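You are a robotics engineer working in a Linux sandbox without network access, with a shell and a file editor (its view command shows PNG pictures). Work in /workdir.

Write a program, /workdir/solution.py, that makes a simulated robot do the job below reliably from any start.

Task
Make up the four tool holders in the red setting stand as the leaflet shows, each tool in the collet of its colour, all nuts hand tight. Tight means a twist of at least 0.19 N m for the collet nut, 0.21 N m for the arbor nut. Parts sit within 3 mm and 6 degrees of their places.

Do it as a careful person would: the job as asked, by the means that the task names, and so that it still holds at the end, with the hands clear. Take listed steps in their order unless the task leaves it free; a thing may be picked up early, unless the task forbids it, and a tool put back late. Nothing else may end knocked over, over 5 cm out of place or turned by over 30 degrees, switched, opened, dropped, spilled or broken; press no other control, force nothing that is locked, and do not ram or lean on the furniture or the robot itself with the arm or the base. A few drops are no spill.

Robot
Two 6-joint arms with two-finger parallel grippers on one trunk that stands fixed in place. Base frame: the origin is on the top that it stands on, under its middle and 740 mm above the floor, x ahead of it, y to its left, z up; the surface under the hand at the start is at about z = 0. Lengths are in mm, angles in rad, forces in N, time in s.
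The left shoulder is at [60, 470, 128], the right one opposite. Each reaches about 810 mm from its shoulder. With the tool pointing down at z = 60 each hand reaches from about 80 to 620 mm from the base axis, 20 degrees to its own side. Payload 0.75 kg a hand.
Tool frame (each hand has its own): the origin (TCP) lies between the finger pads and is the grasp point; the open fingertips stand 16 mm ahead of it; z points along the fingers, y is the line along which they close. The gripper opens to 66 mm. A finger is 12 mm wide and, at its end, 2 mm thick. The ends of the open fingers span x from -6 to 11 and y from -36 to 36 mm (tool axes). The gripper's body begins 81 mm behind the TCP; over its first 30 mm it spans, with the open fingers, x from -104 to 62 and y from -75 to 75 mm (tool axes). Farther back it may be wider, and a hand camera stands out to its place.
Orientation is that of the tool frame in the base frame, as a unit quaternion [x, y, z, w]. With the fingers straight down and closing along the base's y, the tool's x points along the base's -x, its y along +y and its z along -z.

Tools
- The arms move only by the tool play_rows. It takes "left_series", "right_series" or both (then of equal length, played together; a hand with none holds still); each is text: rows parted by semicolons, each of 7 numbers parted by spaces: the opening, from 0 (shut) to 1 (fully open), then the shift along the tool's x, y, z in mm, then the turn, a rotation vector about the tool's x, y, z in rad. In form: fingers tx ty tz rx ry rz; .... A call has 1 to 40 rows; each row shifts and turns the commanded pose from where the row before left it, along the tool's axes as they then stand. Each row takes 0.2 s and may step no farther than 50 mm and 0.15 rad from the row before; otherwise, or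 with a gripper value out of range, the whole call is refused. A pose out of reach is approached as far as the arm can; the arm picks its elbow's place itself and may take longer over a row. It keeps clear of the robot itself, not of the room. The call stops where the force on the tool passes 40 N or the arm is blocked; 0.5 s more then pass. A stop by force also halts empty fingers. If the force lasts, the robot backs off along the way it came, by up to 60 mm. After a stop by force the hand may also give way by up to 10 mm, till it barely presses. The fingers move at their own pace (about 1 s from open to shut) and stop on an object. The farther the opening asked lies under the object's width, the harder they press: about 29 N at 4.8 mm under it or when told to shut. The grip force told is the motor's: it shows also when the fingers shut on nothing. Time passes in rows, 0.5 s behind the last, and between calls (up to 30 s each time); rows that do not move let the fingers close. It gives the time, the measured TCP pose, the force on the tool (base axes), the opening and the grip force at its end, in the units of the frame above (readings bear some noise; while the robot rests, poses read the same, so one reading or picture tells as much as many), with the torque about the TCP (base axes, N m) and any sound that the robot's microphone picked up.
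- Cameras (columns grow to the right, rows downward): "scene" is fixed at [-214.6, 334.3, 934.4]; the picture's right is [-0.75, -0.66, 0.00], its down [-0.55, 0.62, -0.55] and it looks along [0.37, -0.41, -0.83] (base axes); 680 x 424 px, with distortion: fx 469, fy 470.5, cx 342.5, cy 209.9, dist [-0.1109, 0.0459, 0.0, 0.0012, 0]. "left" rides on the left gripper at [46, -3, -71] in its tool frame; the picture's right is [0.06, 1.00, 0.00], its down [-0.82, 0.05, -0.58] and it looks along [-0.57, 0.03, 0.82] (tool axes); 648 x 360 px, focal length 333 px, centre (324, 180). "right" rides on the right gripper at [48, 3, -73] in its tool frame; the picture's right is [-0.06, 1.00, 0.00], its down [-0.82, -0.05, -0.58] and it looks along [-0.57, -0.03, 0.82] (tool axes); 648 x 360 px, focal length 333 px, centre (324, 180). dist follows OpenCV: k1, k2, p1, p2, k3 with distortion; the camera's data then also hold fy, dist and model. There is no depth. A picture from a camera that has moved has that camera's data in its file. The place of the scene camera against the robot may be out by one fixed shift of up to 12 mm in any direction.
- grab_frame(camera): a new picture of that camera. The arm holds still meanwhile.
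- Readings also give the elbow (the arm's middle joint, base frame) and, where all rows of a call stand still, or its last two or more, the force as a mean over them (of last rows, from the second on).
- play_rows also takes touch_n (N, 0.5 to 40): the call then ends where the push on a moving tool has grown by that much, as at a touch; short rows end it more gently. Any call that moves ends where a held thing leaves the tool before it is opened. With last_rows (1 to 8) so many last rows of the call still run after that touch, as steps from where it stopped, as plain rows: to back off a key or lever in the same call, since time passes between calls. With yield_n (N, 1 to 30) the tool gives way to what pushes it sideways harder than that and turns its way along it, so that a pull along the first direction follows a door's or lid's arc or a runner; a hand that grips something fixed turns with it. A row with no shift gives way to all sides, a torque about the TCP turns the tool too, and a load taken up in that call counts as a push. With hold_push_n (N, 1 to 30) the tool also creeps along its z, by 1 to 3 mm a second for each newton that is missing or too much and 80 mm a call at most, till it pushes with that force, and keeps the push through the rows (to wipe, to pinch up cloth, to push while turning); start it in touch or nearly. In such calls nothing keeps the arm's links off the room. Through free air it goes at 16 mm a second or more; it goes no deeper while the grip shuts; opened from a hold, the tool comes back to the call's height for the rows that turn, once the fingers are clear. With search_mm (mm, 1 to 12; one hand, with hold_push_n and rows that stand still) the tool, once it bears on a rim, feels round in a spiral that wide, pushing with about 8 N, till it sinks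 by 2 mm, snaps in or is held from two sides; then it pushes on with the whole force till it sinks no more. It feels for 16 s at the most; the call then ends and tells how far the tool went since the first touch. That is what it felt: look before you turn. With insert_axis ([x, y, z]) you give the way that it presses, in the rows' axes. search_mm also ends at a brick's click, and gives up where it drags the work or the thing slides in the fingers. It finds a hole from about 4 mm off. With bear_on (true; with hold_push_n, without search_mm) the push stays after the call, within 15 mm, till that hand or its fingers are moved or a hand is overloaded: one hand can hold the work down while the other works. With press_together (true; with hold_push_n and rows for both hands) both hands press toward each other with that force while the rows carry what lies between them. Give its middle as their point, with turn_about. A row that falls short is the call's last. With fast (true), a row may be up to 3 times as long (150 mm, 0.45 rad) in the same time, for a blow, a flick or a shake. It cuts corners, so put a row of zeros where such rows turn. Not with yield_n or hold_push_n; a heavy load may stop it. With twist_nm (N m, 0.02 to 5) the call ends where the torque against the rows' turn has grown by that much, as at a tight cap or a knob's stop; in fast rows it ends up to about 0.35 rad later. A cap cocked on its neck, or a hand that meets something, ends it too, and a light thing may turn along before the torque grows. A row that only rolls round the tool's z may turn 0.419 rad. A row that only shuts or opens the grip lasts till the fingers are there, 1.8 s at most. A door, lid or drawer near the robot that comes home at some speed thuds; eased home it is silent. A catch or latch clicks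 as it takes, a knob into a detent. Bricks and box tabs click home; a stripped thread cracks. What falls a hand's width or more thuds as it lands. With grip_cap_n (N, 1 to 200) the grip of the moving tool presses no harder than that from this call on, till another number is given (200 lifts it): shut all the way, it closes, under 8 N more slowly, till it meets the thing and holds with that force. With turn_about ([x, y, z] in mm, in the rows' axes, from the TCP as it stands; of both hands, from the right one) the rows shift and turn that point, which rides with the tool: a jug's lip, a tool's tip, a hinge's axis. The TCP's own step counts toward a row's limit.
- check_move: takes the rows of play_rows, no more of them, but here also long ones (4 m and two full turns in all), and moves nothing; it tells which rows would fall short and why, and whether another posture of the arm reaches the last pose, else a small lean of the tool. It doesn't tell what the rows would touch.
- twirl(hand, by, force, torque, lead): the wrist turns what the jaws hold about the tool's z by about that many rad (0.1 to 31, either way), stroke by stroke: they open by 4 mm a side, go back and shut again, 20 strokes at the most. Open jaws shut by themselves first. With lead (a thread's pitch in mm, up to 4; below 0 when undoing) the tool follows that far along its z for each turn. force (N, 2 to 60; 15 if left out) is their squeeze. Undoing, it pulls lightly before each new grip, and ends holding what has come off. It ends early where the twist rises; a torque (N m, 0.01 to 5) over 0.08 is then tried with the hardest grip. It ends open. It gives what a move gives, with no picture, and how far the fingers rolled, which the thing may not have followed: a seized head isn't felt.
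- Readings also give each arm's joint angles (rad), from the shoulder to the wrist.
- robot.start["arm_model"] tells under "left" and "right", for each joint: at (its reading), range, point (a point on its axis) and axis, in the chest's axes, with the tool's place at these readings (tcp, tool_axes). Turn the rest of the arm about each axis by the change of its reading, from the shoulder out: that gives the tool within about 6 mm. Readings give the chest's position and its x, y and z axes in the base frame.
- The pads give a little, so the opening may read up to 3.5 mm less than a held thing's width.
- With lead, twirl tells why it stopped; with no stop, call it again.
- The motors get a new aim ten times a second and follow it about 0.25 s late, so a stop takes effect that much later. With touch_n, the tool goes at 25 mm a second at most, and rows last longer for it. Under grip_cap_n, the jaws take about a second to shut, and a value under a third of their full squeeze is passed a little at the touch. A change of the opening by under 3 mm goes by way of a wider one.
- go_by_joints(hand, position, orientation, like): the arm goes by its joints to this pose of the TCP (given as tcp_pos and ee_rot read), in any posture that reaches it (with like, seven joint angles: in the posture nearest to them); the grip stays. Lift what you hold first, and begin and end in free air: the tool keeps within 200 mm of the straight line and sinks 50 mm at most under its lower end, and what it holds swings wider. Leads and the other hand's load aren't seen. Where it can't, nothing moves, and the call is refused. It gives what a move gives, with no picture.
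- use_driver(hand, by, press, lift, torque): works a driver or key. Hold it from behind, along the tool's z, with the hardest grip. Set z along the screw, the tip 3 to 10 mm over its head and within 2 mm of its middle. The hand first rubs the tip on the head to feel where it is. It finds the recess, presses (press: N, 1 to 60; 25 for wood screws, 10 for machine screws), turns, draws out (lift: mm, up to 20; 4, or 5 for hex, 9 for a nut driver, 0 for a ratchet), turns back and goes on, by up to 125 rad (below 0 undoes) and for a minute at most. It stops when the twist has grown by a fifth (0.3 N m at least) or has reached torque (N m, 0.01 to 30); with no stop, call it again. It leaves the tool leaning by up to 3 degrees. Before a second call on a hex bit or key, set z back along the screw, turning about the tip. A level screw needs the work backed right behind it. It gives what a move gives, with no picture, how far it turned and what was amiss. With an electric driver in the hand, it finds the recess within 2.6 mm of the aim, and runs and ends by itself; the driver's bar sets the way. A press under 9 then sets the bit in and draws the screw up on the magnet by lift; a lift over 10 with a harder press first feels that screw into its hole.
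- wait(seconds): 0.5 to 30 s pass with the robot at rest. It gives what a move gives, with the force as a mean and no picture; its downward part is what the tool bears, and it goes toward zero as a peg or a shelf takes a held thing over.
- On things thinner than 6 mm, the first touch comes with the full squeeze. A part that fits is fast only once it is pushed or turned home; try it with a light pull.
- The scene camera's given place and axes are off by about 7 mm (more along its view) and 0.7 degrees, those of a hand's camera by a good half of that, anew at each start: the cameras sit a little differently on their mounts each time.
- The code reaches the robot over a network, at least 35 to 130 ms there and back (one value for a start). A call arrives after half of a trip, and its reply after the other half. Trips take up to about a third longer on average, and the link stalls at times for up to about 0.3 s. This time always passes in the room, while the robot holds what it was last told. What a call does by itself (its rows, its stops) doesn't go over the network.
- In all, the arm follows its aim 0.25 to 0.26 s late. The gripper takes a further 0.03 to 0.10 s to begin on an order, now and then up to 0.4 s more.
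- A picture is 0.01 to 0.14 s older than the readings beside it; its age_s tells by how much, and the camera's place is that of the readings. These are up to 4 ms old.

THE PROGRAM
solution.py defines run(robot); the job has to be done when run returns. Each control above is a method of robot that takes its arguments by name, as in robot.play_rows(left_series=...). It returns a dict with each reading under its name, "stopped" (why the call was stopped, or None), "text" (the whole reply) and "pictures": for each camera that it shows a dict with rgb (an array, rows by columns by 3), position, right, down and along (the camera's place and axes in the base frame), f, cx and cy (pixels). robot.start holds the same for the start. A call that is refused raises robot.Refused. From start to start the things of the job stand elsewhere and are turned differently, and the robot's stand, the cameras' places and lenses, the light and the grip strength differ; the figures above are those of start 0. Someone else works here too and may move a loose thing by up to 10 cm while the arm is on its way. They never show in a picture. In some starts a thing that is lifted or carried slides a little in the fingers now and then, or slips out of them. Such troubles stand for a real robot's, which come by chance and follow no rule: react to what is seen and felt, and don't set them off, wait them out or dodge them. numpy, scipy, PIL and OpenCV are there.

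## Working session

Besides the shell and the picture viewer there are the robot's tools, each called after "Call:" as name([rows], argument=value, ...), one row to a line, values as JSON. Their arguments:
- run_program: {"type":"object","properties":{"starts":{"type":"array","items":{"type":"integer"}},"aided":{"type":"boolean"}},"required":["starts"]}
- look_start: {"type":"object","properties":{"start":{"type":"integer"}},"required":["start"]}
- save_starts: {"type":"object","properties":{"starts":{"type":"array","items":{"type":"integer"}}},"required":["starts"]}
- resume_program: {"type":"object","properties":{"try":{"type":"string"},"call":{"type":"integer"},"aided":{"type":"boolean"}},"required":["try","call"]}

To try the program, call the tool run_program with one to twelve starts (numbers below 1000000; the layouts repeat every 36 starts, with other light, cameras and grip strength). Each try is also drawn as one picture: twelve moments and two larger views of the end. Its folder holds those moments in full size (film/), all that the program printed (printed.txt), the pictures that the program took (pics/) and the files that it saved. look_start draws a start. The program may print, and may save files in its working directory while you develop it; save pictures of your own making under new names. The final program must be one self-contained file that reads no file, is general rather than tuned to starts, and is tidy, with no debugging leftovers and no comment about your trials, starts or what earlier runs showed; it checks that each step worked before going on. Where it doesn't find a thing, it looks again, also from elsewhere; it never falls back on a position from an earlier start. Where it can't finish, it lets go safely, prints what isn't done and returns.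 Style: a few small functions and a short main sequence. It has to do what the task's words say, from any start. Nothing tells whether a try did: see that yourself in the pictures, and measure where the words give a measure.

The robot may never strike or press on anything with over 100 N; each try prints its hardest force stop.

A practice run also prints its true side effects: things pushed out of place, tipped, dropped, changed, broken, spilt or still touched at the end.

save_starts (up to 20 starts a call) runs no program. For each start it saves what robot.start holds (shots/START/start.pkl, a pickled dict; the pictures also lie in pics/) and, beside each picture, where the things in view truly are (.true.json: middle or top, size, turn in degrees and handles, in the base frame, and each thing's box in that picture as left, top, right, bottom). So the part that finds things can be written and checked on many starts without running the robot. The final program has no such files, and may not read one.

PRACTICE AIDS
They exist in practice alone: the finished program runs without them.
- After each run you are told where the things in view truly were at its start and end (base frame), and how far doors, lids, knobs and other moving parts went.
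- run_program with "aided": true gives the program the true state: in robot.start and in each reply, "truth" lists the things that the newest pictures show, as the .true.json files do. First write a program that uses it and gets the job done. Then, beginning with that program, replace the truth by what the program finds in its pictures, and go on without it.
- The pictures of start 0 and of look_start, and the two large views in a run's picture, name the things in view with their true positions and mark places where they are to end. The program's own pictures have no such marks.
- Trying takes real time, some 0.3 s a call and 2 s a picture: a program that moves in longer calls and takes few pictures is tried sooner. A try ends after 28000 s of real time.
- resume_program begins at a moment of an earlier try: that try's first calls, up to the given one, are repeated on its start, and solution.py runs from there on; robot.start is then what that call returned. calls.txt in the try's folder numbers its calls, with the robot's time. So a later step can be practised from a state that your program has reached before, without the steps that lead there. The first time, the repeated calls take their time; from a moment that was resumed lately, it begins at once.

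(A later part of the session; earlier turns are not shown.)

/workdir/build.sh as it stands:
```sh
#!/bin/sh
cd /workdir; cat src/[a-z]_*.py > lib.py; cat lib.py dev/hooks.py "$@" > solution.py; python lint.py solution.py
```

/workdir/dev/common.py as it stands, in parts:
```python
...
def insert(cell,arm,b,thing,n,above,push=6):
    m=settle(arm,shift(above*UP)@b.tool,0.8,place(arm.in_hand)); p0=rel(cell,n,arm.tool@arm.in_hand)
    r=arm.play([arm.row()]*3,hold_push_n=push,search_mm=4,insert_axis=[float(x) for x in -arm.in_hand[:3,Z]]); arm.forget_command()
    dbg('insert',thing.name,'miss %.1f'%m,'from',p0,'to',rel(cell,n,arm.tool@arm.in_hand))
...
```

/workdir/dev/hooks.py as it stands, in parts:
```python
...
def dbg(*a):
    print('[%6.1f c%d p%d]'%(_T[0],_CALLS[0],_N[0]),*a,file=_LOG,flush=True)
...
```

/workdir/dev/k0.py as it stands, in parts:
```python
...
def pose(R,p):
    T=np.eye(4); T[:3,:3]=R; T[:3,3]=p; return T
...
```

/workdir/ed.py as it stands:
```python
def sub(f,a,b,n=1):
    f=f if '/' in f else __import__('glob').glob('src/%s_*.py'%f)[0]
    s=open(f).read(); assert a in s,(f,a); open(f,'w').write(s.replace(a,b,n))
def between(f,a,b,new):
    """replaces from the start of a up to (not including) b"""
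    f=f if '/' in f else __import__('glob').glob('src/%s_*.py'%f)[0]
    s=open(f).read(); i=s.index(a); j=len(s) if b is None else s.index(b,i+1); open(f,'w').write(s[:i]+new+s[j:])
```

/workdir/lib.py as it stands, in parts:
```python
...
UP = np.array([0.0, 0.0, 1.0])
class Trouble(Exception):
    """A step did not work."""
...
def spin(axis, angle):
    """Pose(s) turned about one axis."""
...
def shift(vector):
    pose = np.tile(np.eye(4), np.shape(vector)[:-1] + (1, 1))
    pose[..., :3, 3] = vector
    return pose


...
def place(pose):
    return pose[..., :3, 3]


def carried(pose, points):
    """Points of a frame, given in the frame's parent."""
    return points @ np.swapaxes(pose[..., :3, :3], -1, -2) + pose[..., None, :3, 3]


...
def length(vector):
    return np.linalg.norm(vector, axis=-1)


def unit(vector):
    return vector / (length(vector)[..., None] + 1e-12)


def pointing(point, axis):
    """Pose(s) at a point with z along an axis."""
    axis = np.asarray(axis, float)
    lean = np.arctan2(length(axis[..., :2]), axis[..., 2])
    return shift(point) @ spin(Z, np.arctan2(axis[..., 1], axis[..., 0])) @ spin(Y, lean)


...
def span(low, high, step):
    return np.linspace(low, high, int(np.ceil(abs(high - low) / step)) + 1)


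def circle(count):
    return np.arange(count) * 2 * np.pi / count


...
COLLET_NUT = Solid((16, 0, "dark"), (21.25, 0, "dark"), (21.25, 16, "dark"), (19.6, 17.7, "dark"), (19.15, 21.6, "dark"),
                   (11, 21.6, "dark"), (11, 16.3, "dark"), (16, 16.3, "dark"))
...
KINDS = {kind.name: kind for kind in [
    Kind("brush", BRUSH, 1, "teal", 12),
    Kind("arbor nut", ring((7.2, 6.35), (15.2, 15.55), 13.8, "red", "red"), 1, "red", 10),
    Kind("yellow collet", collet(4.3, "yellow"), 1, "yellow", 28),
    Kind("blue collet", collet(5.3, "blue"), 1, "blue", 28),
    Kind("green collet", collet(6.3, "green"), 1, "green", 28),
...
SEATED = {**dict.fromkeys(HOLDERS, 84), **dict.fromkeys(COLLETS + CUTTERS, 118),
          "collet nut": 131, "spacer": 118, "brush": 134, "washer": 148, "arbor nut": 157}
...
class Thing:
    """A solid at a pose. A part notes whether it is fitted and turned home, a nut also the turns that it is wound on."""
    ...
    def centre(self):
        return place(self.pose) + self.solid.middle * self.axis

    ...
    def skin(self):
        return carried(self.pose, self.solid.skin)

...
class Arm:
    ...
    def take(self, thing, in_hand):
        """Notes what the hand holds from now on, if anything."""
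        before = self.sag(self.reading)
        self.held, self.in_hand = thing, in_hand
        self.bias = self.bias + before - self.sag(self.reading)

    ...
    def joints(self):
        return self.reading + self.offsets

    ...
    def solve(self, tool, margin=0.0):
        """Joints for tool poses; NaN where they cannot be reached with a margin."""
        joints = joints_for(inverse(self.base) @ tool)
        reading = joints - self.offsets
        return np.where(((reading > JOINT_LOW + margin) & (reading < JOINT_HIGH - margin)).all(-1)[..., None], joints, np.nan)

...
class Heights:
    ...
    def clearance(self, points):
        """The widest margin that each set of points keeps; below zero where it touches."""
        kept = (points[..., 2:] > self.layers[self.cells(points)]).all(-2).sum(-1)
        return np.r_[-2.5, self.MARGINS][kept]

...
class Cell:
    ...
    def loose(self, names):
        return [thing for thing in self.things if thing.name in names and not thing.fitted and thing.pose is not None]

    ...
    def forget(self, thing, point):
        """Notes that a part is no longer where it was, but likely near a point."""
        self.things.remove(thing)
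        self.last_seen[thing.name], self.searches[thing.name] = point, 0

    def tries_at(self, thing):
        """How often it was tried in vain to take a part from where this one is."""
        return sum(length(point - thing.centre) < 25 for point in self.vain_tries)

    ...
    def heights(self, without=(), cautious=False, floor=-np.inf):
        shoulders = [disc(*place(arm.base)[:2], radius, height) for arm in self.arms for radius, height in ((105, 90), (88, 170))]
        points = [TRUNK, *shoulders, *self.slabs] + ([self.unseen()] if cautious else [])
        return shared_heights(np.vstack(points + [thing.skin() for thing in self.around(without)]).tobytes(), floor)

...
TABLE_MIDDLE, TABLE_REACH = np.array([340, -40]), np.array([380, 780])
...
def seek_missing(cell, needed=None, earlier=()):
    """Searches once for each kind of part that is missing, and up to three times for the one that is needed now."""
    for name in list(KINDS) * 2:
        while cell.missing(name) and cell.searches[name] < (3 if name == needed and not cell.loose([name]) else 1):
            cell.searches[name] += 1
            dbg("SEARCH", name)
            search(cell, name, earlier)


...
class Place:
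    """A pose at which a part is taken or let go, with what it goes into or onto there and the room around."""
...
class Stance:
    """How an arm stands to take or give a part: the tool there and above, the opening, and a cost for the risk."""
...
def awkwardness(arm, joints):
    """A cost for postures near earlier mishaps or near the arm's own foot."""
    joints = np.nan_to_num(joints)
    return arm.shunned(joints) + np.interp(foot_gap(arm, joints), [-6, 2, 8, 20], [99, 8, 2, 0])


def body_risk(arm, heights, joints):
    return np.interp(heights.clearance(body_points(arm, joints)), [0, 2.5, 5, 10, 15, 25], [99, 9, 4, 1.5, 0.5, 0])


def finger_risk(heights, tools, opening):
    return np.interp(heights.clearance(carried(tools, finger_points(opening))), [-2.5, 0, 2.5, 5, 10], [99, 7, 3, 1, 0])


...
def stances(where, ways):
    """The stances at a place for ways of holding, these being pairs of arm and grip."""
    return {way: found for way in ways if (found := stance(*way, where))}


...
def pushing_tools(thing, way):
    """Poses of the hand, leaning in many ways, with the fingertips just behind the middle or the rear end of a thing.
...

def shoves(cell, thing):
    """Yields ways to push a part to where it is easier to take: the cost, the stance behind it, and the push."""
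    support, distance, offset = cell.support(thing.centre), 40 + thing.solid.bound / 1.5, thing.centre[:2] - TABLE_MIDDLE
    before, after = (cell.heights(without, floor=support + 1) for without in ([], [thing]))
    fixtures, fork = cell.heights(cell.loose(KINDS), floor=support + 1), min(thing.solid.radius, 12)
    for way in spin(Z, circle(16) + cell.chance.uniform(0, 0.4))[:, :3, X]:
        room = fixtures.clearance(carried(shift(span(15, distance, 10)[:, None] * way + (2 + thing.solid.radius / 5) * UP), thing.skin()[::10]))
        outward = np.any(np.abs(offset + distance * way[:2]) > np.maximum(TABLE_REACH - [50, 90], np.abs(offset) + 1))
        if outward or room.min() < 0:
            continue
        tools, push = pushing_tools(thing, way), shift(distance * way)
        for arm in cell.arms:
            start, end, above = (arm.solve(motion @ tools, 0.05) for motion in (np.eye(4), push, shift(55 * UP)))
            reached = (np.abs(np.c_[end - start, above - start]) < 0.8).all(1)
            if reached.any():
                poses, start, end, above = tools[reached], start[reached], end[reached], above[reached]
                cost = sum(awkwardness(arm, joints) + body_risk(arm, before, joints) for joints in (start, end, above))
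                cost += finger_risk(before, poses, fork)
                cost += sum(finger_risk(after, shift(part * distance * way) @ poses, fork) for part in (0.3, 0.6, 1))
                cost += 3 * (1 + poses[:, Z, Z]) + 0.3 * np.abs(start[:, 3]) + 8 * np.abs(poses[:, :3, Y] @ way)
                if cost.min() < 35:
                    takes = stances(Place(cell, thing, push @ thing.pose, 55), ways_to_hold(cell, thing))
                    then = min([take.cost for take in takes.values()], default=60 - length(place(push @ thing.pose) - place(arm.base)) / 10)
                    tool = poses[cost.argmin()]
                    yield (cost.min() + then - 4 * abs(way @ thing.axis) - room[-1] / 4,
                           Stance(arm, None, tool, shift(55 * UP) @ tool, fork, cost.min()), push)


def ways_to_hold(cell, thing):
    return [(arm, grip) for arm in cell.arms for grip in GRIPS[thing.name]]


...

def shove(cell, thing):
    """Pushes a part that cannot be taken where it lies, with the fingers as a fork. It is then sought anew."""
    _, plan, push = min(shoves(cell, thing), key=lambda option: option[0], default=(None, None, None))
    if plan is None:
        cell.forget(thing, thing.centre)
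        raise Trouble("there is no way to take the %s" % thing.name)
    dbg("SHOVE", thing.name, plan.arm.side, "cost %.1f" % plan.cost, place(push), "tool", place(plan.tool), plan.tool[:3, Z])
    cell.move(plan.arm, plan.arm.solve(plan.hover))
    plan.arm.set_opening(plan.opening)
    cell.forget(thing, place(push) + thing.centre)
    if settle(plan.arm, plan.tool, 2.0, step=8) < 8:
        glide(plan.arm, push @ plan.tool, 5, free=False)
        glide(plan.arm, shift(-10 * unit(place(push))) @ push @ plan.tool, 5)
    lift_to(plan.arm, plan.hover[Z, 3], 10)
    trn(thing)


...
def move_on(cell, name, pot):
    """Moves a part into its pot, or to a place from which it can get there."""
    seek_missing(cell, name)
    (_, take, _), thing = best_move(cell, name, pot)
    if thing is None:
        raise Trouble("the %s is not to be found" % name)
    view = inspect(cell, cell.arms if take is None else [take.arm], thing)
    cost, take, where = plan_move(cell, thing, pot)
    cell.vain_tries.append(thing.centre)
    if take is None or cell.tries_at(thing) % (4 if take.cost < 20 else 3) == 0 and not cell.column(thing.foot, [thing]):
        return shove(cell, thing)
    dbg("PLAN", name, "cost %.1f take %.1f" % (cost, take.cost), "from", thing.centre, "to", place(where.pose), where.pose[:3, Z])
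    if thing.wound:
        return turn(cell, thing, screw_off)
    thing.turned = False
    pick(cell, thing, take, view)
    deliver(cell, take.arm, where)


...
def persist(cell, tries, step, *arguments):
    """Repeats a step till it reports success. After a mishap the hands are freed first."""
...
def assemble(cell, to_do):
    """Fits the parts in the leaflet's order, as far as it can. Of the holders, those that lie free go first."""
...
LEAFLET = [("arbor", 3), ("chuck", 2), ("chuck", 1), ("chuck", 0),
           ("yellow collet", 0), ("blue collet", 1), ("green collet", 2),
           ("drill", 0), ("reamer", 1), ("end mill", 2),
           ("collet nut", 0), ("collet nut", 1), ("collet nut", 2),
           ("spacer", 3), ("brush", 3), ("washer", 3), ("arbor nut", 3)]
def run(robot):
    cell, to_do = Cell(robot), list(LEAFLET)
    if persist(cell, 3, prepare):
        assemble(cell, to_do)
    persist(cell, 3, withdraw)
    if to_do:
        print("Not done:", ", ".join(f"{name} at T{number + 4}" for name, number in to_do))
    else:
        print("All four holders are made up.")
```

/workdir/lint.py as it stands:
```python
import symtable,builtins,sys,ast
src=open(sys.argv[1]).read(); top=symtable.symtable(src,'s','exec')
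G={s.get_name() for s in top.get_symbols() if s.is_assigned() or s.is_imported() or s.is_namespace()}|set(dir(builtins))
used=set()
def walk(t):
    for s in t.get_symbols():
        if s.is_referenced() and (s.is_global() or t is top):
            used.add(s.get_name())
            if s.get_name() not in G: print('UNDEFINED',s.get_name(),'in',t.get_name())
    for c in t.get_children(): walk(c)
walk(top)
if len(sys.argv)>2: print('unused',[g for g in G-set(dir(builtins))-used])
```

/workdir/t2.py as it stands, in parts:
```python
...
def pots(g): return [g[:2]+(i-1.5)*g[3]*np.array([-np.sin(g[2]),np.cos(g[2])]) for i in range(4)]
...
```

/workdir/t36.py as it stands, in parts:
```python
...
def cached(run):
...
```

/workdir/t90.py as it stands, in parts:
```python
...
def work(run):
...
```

View /workdir/runs/030_start47/film/11_3471s.png

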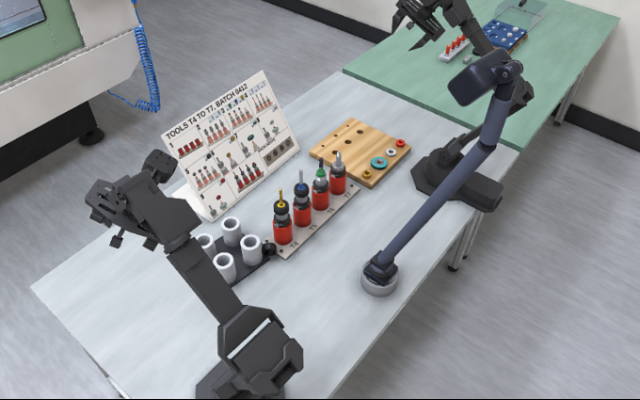

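```bash
cd /workdir && cat > tmp/e81.py <<'EOF'
import sys; sys.path.insert(0,'.')
from ed import *
between('i','def shoves(cell, thing):','def ways_to_hold(cell, thing):','''def shoves(cell, thing, distance, fork):
    """Yields ways to push a part to where it is easier to take: the cost, the stance behind it, and the push."""
    support, offset = cell.support(thing.centre), thing.centre[:2] - TABLE_MIDDLE
    before, after, fixtures = (cell.heights(without, floor=support + 1) for without in ([], [thing], cell.loose(KINDS)))
    core = thing.centre + 0.85 * (thing.skin()[::10] - thing.centre) + (2 + thing.solid.radius / 10) * UP
    for way in spin(Z, circle(16) + cell.chance.uniform(0, 0.4))[:, :3, X]:
        room = fixtures.clearance(carried(shift(span(15, distance, 10)[:, None] * way), core))
        outward = np.any(np.abs(offset + distance * way[:2]) > np.maximum(TABLE_REACH - [50, 90], np.abs(offset) + 1))
        if outward or room.min() < 0:
            continue
        (tools, costs), push = pushing_tools(thing, way), shift(distance * way)
        for arm in cell.arms:
            start, end, above = (arm.solve(motion @ tools, 0.05) for motion in (np.eye(4), push, shift(55 * UP)))
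            cost = costs + finger_risk(before, tools, fork) + 3 * (1 + tools[:, Z, Z]) + 8 * np.abs(tools[:, :3, Y] @ way) * (fork > 0)
            usable = (np.abs(np.c_[end - start, above - start]) < 0.8).all(1) & (cost < 35)
            if usable.any():
                poses, cost = tools[usable], cost[usable] + 0.3 * np.abs(start[usable, 3])
                cost += sum(awkwardness(arm, joints[usable]) + body_risk(arm, before, joints[usable]) for joints in (start, end, above))
                cost += sum(finger_risk(after, shift(part * distance * way) @ poses, fork) for part in (0.3, 0.6, 1))
                if cost.min() < 35:
                    takes = stances(Place(cell, thing, push @ thing.pose, 55), ways_to_hold(cell, thing))
                    then = min([take.cost for take in takes.values()], default=60 - length(place(push @ thing.pose) - place(arm.base)) / 10)
                    tool = poses[cost.argmin()]
                    yield (cost.min() + then - 4 * abs(way @ thing.axis) - room[-1] / 4,
                           Stance(arm, None, tool, shift(55 * UP) @ tool, fork, cost.min()), push)


def plan_shove(cell, thing):
    """The stance and the push that free a part: a long push with the fingers as a fork, or else a short one with shut fingers."""
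    for distance, fork in (40 + thing.solid.bound / 1.5, min(thing.solid.radius, 12)), (40, 0), (25, 0):
        if options := list(shoves(cell, thing, distance, fork)):
            return min(options, key=lambda option: option[0])[1:]
    raise Trouble("there is no way to take the %s" % thing.name)


''')
between('j','def shove(cell, thing):','    dbg("SHOVE"','''def shove(cell, thing):
    """Pushes a part that cannot be taken where it lies. It is then sought anew."""
    plan, push = plan_shove(cell, thing)
''')
EOF
python tmp/e81.py; cat src/[a-z]_*.py > lib.py; cat > t93.py <<'EOF'
from t36 import *
run='030_start47'; cell,sv,views=cached(run); so=COLLET_NUT
done=[Thing(n,KINDS[n].solid,cell.pots[p].pose@shift(SEATED[n]*UP)) for n,p in LEAFLET[:12]]
for d in done: d.fitted=True
for p,ax in (([283.69,130.82,25.66],[0.67,-0.72,0.18]),([282.08,132.58,27.12],[0.7,-0.71,0.12]),([281.44,132.15,22.84],[0.67,-0.72,0.17])):
    t=Thing('collet nut',so,pointing(np.array(p,float),unit(np.array(ax)))); cell.things=done+[t]
    t0=time.time()
    for d,f in ((56,12),(40,0),(25,0)):
      for c,s,push in sorted(shoves(cell,t,d,f),key=lambda e:e[0])[:2]: print(d,f,'   %.1f %.1f'%(c,s.cost),s.arm.side,place(push),place(s.tool),s.tool[:3,Z])
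    print('%.1fs'%(time.time()-t0))
EOF
python t93.py; cat t78.py
```

```text
40 0    15.3 3.8 left [ 38.39 -11.24   0.  ] [247.09 131.93  27.11] [ 0.84  0.   -0.54]
25 0    5.2 13.8 right [23.25 -9.19  0.  ] [253.   124.75  45.39] [ 0.6   0.6  -0.54]
25 0    16.2 3.8 left [23.25 -9.19  0.  ] [249.06 134.27  27.11] [ 0.84  0.   -0.54]
2.0s
56 12    20.2 10.2 left [ 51.88 -21.09   0.  ] [249.22 135.89  46.01] [ 0.84  0.   -0.54]
40 0    15.8 4.8 left [ 35.84 -17.76   0.  ] [250.99 137.41  28.1 ] [ 0.84  0.   -0.54]
25 0    6.1 14.8 right [ 22.82 -10.2    0.  ] [254.2  126.99  46.01] [ 0.6   0.6  -0.54]
25 0    17.4 5.5 left [ 17.18 -18.16   0.  ] [261.75 143.17  31.69] [ 0.64  0.   -0.76]
2.7s
1.1s
from t36 import *
for run,name,p,ax in [('027_start28','green collet',[192.5,-551,10.3],[.89,-.45,.08]),('028_start28','green collet',None,None),('027_start25','chuck',[22,345,21.6],[.97,-.02,.22])]:
    cell,sv,views=cached(run); so=KINDS[name].solid
    if p is None:
        os.system("grep 'look green collet' runs/028_start28/log.txt | sed -n '3,4p' | cut -c1-200")
        l=[l for l in open('runs/028_start28/log.txt') if 'look green collet' in l and 'match 0.[3-9]' or re.search(r'look green collet.*match 0\.[3-9]',l)]
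        l=[x for x in l if re.search(r'look green collet.*match 0\.[3-9]',x)][2]; print(l)
        v=re.findall(r'\[([^\]]*)\]',l); p,ax=[list(map(float,x.split())) for x in v[-2:]]
    t=Thing(name,so,pointing(np.array(p,float),unit(np.array(ax))))
    T=true_things(int(run.split('start')[1])%36); cell.things=[t]+[x for x in T if x.name not in HOLDERS+COLLETS]
    t0=time.time(); c,take,where=plan_move(cell,t,cell.pots[1]); print(run,name,'plan',c,take and (take.cost,take.grip.height,take.grip.tilt,take.tool[:3,Z],place(where.pose),where.pose[:3,Z]),'%.1fs'%(time.time()-t0)); t0=time.time()
    for c,s,push in sorted(shoves(cell,t),key=lambda e:e[0])[:3]: print('   %.1f %.1f'%(c,s.cost),s.arm.side,place(push),place(s.tool),s.tool[:3,Z])
    print('   %.1fs'%(time.time()-t0))
```

```bash
cd /workdir && cat > t95.py <<'EOF'
from t36 import *
run='030_start47'; cell,sv,views=cached(run); so=COLLET_NUT
done=[Thing(n,KINDS[n].solid,cell.pots[p].pose@shift(SEATED[n]*UP)) for n,p in LEAFLET[:12]]
for d in done: d.fitted=True
for p,ax in (([283.69,130.82,25.66],[0.67,-0.72,0.18]),([281.44,132.15,22.84],[0.67,-0.72,0.17])):
  thing=Thing('collet nut',so,pointing(np.array(p,float),unit(np.array(ax)))); cell.things=done+[thing]
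  before, after = (cell.heights(without, floor=1) for without in ([], [thing]))
  arm=cell.arms[0]
  for distance in (40,25):
   for way in spin(Z, circle(16))[6:9, :3, X]:
    tools,c0=pushing_tools(thing,way); push=shift(distance*way)
    start, end, above = (arm.solve(motion @ tools, 0.05) for motion in (np.eye(4), push, shift(55 * UP)))
    ok=(np.abs(np.c_[end - start, above - start]) < 0.8).all(1)
    tools,start,end,above,c0=tools[ok],start[ok],end[ok],above[ok],c0[ok]
    C=np.array([c0,finger_risk(before,tools,0)]+[body_risk(arm,before,j) for j in (start,end,above)]+[finger_risk(after, shift(part * distance * way) @ tools, 0) for part in (0.3, 0.6, 1)]).T
    for k in np.argsort(C.sum(1))[:2]: print(distance,way.round(2),C[k],tools[k][:3,Z].round(2),tools[k][:3,Y].round(2))
EOF
python t95.py
```

```text
40 [-0.71  0.71  0.  ] [ 0.  99.   0.5  0.   0.5  1.   1.   1. ] [ 0.84  0.   -0.54] [-0.47 -0.5  -0.73]
40 [-0.71  0.71  0.  ] [ 0.  99.   0.5  0.   0.5  1.   1.   1. ] [ 0.84  0.   -0.54] [-0.47 -0.5  -0.73]
40 [-0.92  0.38  0.  ] [ 5. 99.  0.  0.  0.  0.  0.  0.] [ 0.84  0.   -0.54] [0.47 0.5  0.73]
40 [-0.92  0.38  0.  ] [ 5. 99.  0.  0.  0.  0.  0.  0.] [ 0.84  0.   -0.54] [0.54 0.   0.84]
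40 [-1.  0.  0.] [ 0.  99.   0.5  0.   0.   1.   1.   1. ] [ 0.84  0.   -0.54] [0.54 0.   0.84]
40 [-1.  0.  0.] [ 5. 99.  0.  0.  0.  0.  0.  0.] [ 0.84  0.   -0.54] [0. 1. 0.]
25 [-0.71  0.71  0.  ] [ 0.  99.   0.5  0.   0.5  1.   1.   1. ] [ 0.84  0.   -0.54] [-0.47 -0.5  -0.73]
25 [-0.71  0.71  0.  ] [ 0.  99.   0.5  0.   0.5  1.   1.   1. ] [ 0.84  0.   -0.54] [-0.47 -0.5  -0.73]
25 [-0.92  0.38  0.  ] [ 5. 99.  0.  0.  0.  0.  0.  0.] [ 0.84  0.   -0.54] [0.47 0.5  0.73]
25 [-0.92  0.38  0.  ] [ 5. 99.  0.  0.  0.  0.  0.  0.] [ 0.84  0.   -0.54] [0.47 0.5  0.73]
25 [-1.  0.  0.] [ 0.  99.   0.5  0.   0.   1.   1.   1. ] [ 0.84  0.   -0.54] [0.54 0.   0.84]
25 [-1.  0.  0.] [ 0.  99.   1.5  0.   0.5  1.   1.   1. ] [ 0.84  0.   -0.54] [ 0.47 -0.5   0.73]
40 [-0.71  0.71  0.  ] [ 5. 99.  0.  0.  0.  0.  0.  0.] [ 0.84  0.   -0.54] [0. 1. 0.]
40 [-0.71  0.71  0.  ] [ 5. 99.  0.  0.  0.  0.  0.  0.] [ 0.84  0.   -0.54] [0.47 0.5  0.73]
40 [-0.92  0.38  0.  ] [ 5. 99.  0.  0.  0.  0.  0.  0.] [ 0.84  0.   -0.54] [-0.54 -0.   -0.84]
40 [-0.92  0.38  0.  ] [ 5. 99.  0.  0.  0.  0.  0.  0.] [ 0.84  0.   -0.54] [0.47 0.5  0.73]
40 [-1.  0.  0.] [ 5. 99.  0.  0.  0.  0.  0.  0.] [ 0.84  0.   -0.54] [0. 1. 0.]
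40 [-1.  0.  0.] [ 5. 99.  0.  0.  0.  0.  0.  0.] [ 0.84  0.   -0.54] [0.47 0.5  0.73]
25 [-0.71  0.71  0.  ] [ 5. 99.  0.  0.  0.  0.  0.  0.] [ 0.84  0.   -0.54] [0. 1. 0.]
25 [-0.71  0.71  0.  ] [ 5. 99.  0.  0.  0.  0.  0.  0.] [ 0.84  0.   -0.54] [0.47 0.5  0.73]
25 [-0.92  0.38  0.  ] [ 5. 99.  0.  0.  0.  0.  0.  0.] [ 0.84  0.   -0.54] [0.47 0.5  0.73]
25 [-0.92  0.38  0.  ] [ 5. 99.  0.  0.  0.  0.  0.  0.] [ 0.84  0.   -0.54] [0. 1. 0.]
25 [-1.  0.  0.] [ 5. 99.  0.  0.  0.  0.  0.  0.] [ 0.84  0.   -0.54] [0. 1. 0.]
25 [-1.  0.  0.] [ 5. 99.  0.  0.  0.  0.  0.  0.] [ 0.84  0.   -0.54] [0. 1. 0.]
```

```bash
cd /workdir && grep -n "class Trouble" -A3 src/*.py && cat > tmp/e82.py <<'EOF'
import sys; sys.path.insert(0,'.')
from ed import *
sub('i','''                    then = min([take.cost for take in takes.values()], default=60 - length(place(push @ thing.pose) - place(arm.base)) / 10)
''','''                    then = min([take.cost for take in takes.values()], default=60 - min(from_feet(cell, place(push) + thing.centre), 300) / 10)
''')
sub('i','''def shoves(cell, thing, distance, fork):''','''def from_feet(cell, point):
    return min(length(point - place(arm.base)) for arm in cell.arms)


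def shoves(cell, thing, distance, fork):''')
sub('i','''    raise Trouble("there is no way to take the %s" % thing.name)
''','''    if cell.tries_at(thing) > 3:
        cell.forget(thing, thing.centre)
    raise Trouble("there is no way to take the %s" % thing.name)
''')
sub('j','''        raise Trouble("the %s is not to be found" % name)''','''        raise Lost("The %s is not to be found." % name)''')
sub('j','''    if persist(cell, 3, prepare):
        assemble(cell, to_do)
''','''    try:
        if persist(cell, 3, prepare):
            assemble(cell, to_do)
    except Lost as lost:
        print(lost)
''')
sub('g','''(3 if name == needed''','''(5 if name == needed''')
sub('g','''and up to three times for''','''and up to five times for''')
EOF
python tmp/e82.py; cat dev/hooks.py dev/r9.py; sed -n 1,30p src/a_geometry.py
```

```text
src/a_geometry.py:21:class Trouble(Exception):
src/a_geometry.py-22-    """A step did not work."""
src/a_geometry.py-23-
src/a_geometry.py-24-
# ---- development hooks
import pickle as _pk, time as _time, os as _os
np.set_printoptions(suppress=True, linewidth=200, precision=2)
_LOG=open('log.txt','w'); _T=[0.0]; _N=[0]; _CALLS=[0]; _TRUTH=[None]; _MOV=[]
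_CK=[0]; _HL=open('held.txt','w'); _ARMS=[]
_init=Arm.__init__
def init(s,*a): _init(s,*a); _ARMS.append(s)
Arm.__init__=init
def dbg(*a):
    print('[%6.1f c%d p%d]'%(_T[0],_CALLS[0],_N[0]),*a,file=_LOG,flush=True)
class Spy:
    def __init__(s,robot): s._r=robot; s.start=robot.start; s.Refused=robot.Refused; _TRUTH[0]=robot.start.get('truth')
    def __getattr__(s,name):
        f=getattr(s._r,name)
        def call(**kw):
            r=f(**kw); _CALLS[0]+=1; _T[0]=r.get('t',_T[0])
            if r.get('truth'): _TRUTH[0]=r['truth']
            if name=='check_move':
                if "every row is in reach" not in r["text"] and _CK[0]!=int(_T[0]): _CK[0]=int(_T[0]); dbg("  CHECK",r['text'][:300].replace('\n',' '))
                return r
            for arm in _ARMS:
                if arm.held is not None and name!='grab_frame' and _TRUTH[0]:
                    q=np.delete(r[arm.side+'_joint angles'],2)*[-arm.sign,1,1,-arm.sign,1,-arm.sign]; b=arm.held.at(arm.tool_at(q+arm.offsets)@arm.in_hand)
                    T=[t for t in _TRUTH[0] if tname(t)==b.name]; t=min(T,key=lambda t:length(t['centre']-b.centre)) if T else None
                    print('[%6.1f c%d]'%(_T[0],_CALLS[0]),name,b.name,b.centre.round(1),'%.1f'%np.degrees(np.arccos(b.axis[2])),'true',t and (t['centre'],t['tilt']),'gap',r[arm.side+'_finger_gap'],'F',r[arm.side+'_wrist_force'],file=_HL,flush=True)
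            if name not in ('grab_frame','go_by_joints') and (name!='play_rows' or 'hold_push_n' in kw or r['stopped'] or 'out of reach' in r['text']):
                side=kw.get('hand') or ('left' if 'left_series' in kw else 'right')
                dbg('  CALL',name,[k for k in kw if 'series' not in k],'stopped',r['stopped'],'|',short(r,side))
            elif name=='play_rows' and ('ound' in r['text'] or 'heard' in r['text']): dbg('  SOUND',short(r,'left' if 'left_series' in kw else 'right'))
            return r
        return call
def short(r,side):
    keep=[l for l in r['text'].split('\n') if not l.startswith(('left_','right_','chest','t:','stops so','stopped')) and 'joints allow' not in l]
    return ' '.join(keep)[:420]+' F%s T%s gap %s'%(r.get(side+'_wrist_force'),r.get(side+'_ft_torque'),r.get(side+'_finger_gap'))
_look=Arm.look
def look(s):
    v=_look(s); v.n=_N[0]; _N[0]+=1
    _os.makedirs('v',exist_ok=True); cv2.imwrite('v/%03d.png'%v.n,v.rgb[...,::-1])
    _pk.dump(dict(side=s.side,reading=v.reading,gap=v.gap,errors=s.errors,built_mount=s.built_mount,shoulder=s.built_shoulder,grey=s.lens.grey,truth=_TRUTH[0],t=_T[0],call=_CALLS[0],
                  held=None if s.held is None else (s.held.name,s.in_hand)),open('v/%03d.pkl'%v.n,'wb'))
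    return v
Arm.look=look
_follow=Arm.follow
def follow(s,path,free=True,**kw):
    q0=s.reading; r=_follow(s,path,free,**kw)
    _MOV.append((s.side,q0,np.array(path)-s.offsets,s.command.copy(),s.reading,s.bias.copy(),free,None if s.held is None else (s.held.name,s.held.at(s.in_hand).centre))); return r
Arm.follow=follow
_fit=fit_edges
def save(name,obj): _pk.dump(obj,open(name+'.pkl','wb'))
class _P(_pk.Pickler):
    def persistent_id(s,o):
        if isinstance(o,type) and globals().get(o.__name__) is o: return ('g',o.__name__)
        if isinstance(o,Spy): return ('r',)
        if isinstance(o,Solid):
            own=[k for k in KINDS if KINDS[k].solid is o]
            named=[k for k,v in globals().items() if v is o]
            return ('s',own[0]) if own else ('g',named[0]) if named else None
def checkpoint(cell,name):
    save('cal',([a.errors for a in cell.arms],cell.stand,[(s[0].side,)+s[1:] for s in cell.sightings],[a.lens.grey for a in cell.arms])); dbg([n for n in KINDS if cell.missing(n)])
    try: _P(open('ck_%s.pkl'%name,'wb')).dump((cell,_CALLS[0],_N[0],_T[0])); dbg('CHECKPOINT',name,'call',_CALLS[0])
    except Exception as e: dbg('no checkpoint',repr(e))
def restore(robot,path):
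    class U(_pk.Unpickler):
        def persistent_load(s,p): return globals()[p[1]] if p[0]=='g' else robot if p[0]=='r' else KINDS[p[1]].solid
    cell,_CALLS[0],_N[0],_T[0]=U(open(path,'rb')).load(); return cell
def tr(*names):
    for t in _TRUTH[0] or []:
        if any(n in t['name'] for n in names): dbg('   TRUE',t['name'],t['centre'],'yaw',t['yaw'],'tilt',t['tilt'],t.get('foot_top_z'))

def guarded(f):
    def run(robot):
        import traceback
        try: f(Spy(robot))
        except Exception as e:
            dbg(traceback.format_exc()); print('EXC',repr(e)[:100])
        save('mov',_MOV); dbg('END cpu %.0f rss %d'%(_time.process_time(),__import__('resource').getrusage(0).ru_maxrss//1024))
    return run
def trn(thing):
    T=[t for t in _TRUTH[0] or [] if tname(t)==thing.name]
    if T:
        t=min(T,key=lambda t:length(np.array(t['centre'])-thing.centre)); dbg('   TRUE',t['name'],t['centre'],'yaw',t['yaw'],'tilt',t['tilt'],t.get('foot_top_z'))

def tname(t): return {'collet chuck':'chuck','brush arbor':'arbor','spacer sleeve':'spacer','deburring brush':'brush','brush washer':'washer'}.get(t['name'],t['name'])
run=guarded(run)
"""Makes up the four tool holders in the red setting stand.

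Both arms first calibrate their joints and hand cameras on the stand and survey the table. Each part is then
looked at from close by, carried to its place in the leaflet's order and checked there.
Lengths are in mm, angles in rad. A pose is a 4 x 4 matrix; a part's z runs along its axis, upward when fitted.
"""
from contextlib import suppress
from functools import cached_property, lru_cache
from itertools import combinations_with_replacement

import cv2
import numpy as np
from scipy.optimize import least_squares
from scipy.spatial.transform import Rotation
from scipy.stats import gmean

X, Y, Z = 0, 1, 2
UP = np.array([0.0, 0.0, 1.0])


class Trouble(Exception):
    """A step did not work."""


# ---------------------------------------------------------------- poses

def spin(axis, angle):
    """Pose(s) turned about one axis."""
    i, j = (axis + 1) % 3, (axis + 2) % 3
    pose = np.zeros(np.shape(angle) + (4, 4))Traceback (most recent call last):
  File "/workdir/tmp/e82.py", line 25, in <module>
    sub('g','''(3 if name == needed''','''(5 if name == needed''')
    ~~~^^^^^^^^^^^^^^^^^^^^^^^^^^^^^^^^^^^^^^^^^^^^^^^^^^^^^^^^^^^
  File "/workdir/ed.py", line 3, in sub
    s=open(f).read(); assert a in s,(f,a); open(f,'w').write(s.replace(a,b,n))
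                             ^^^^^^
AssertionError: ('src/g_find.py', '(3 if name == needed')
```

```bash
cd /workdir && cat ed.py; cat > tmp/e83.py <<'EOF'
import sys; sys.path.insert(0,'.')
from ed import *
sub('h','''(3 if name == needed''','''(5 if name == needed''')
sub('h','''and up to three times for''','''and up to five times for''')
sub('a','''    """A step did not work."""
''','''    """A step did not work."""


class Lost(Exception):
    """A part that is needed is nowhere to be found."""
''')
EOF
python tmp/e83.py; ./build.sh dev/r9.py; grep -n "Lost" solution.py
```

```text
def sub(f,a,b,n=1):
    f=f if '/' in f else __import__('glob').glob('src/%s_*.py'%f)[0]
    s=open(f).read(); assert a in s,(f,a); open(f,'w').write(s.replace(a,b,n))
def between(f,a,b,new):
    """replaces from the start of a up to (not including) b"""
    f=f if '/' in f else __import__('glob').glob('src/%s_*.py'%f)[0]
    s=open(f).read(); i=s.index(a); j=len(s) if b is None else s.index(b,i+1); open(f,'w').write(s[:i]+new+s[j:])
UNDEFINED self in top
UNDEFINED self in top
UNDEFINED points in top
25:class Lost(Exception):
2400:        raise Lost("The %s is not to be found." % name)
2501:    except Lost as lost:
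```

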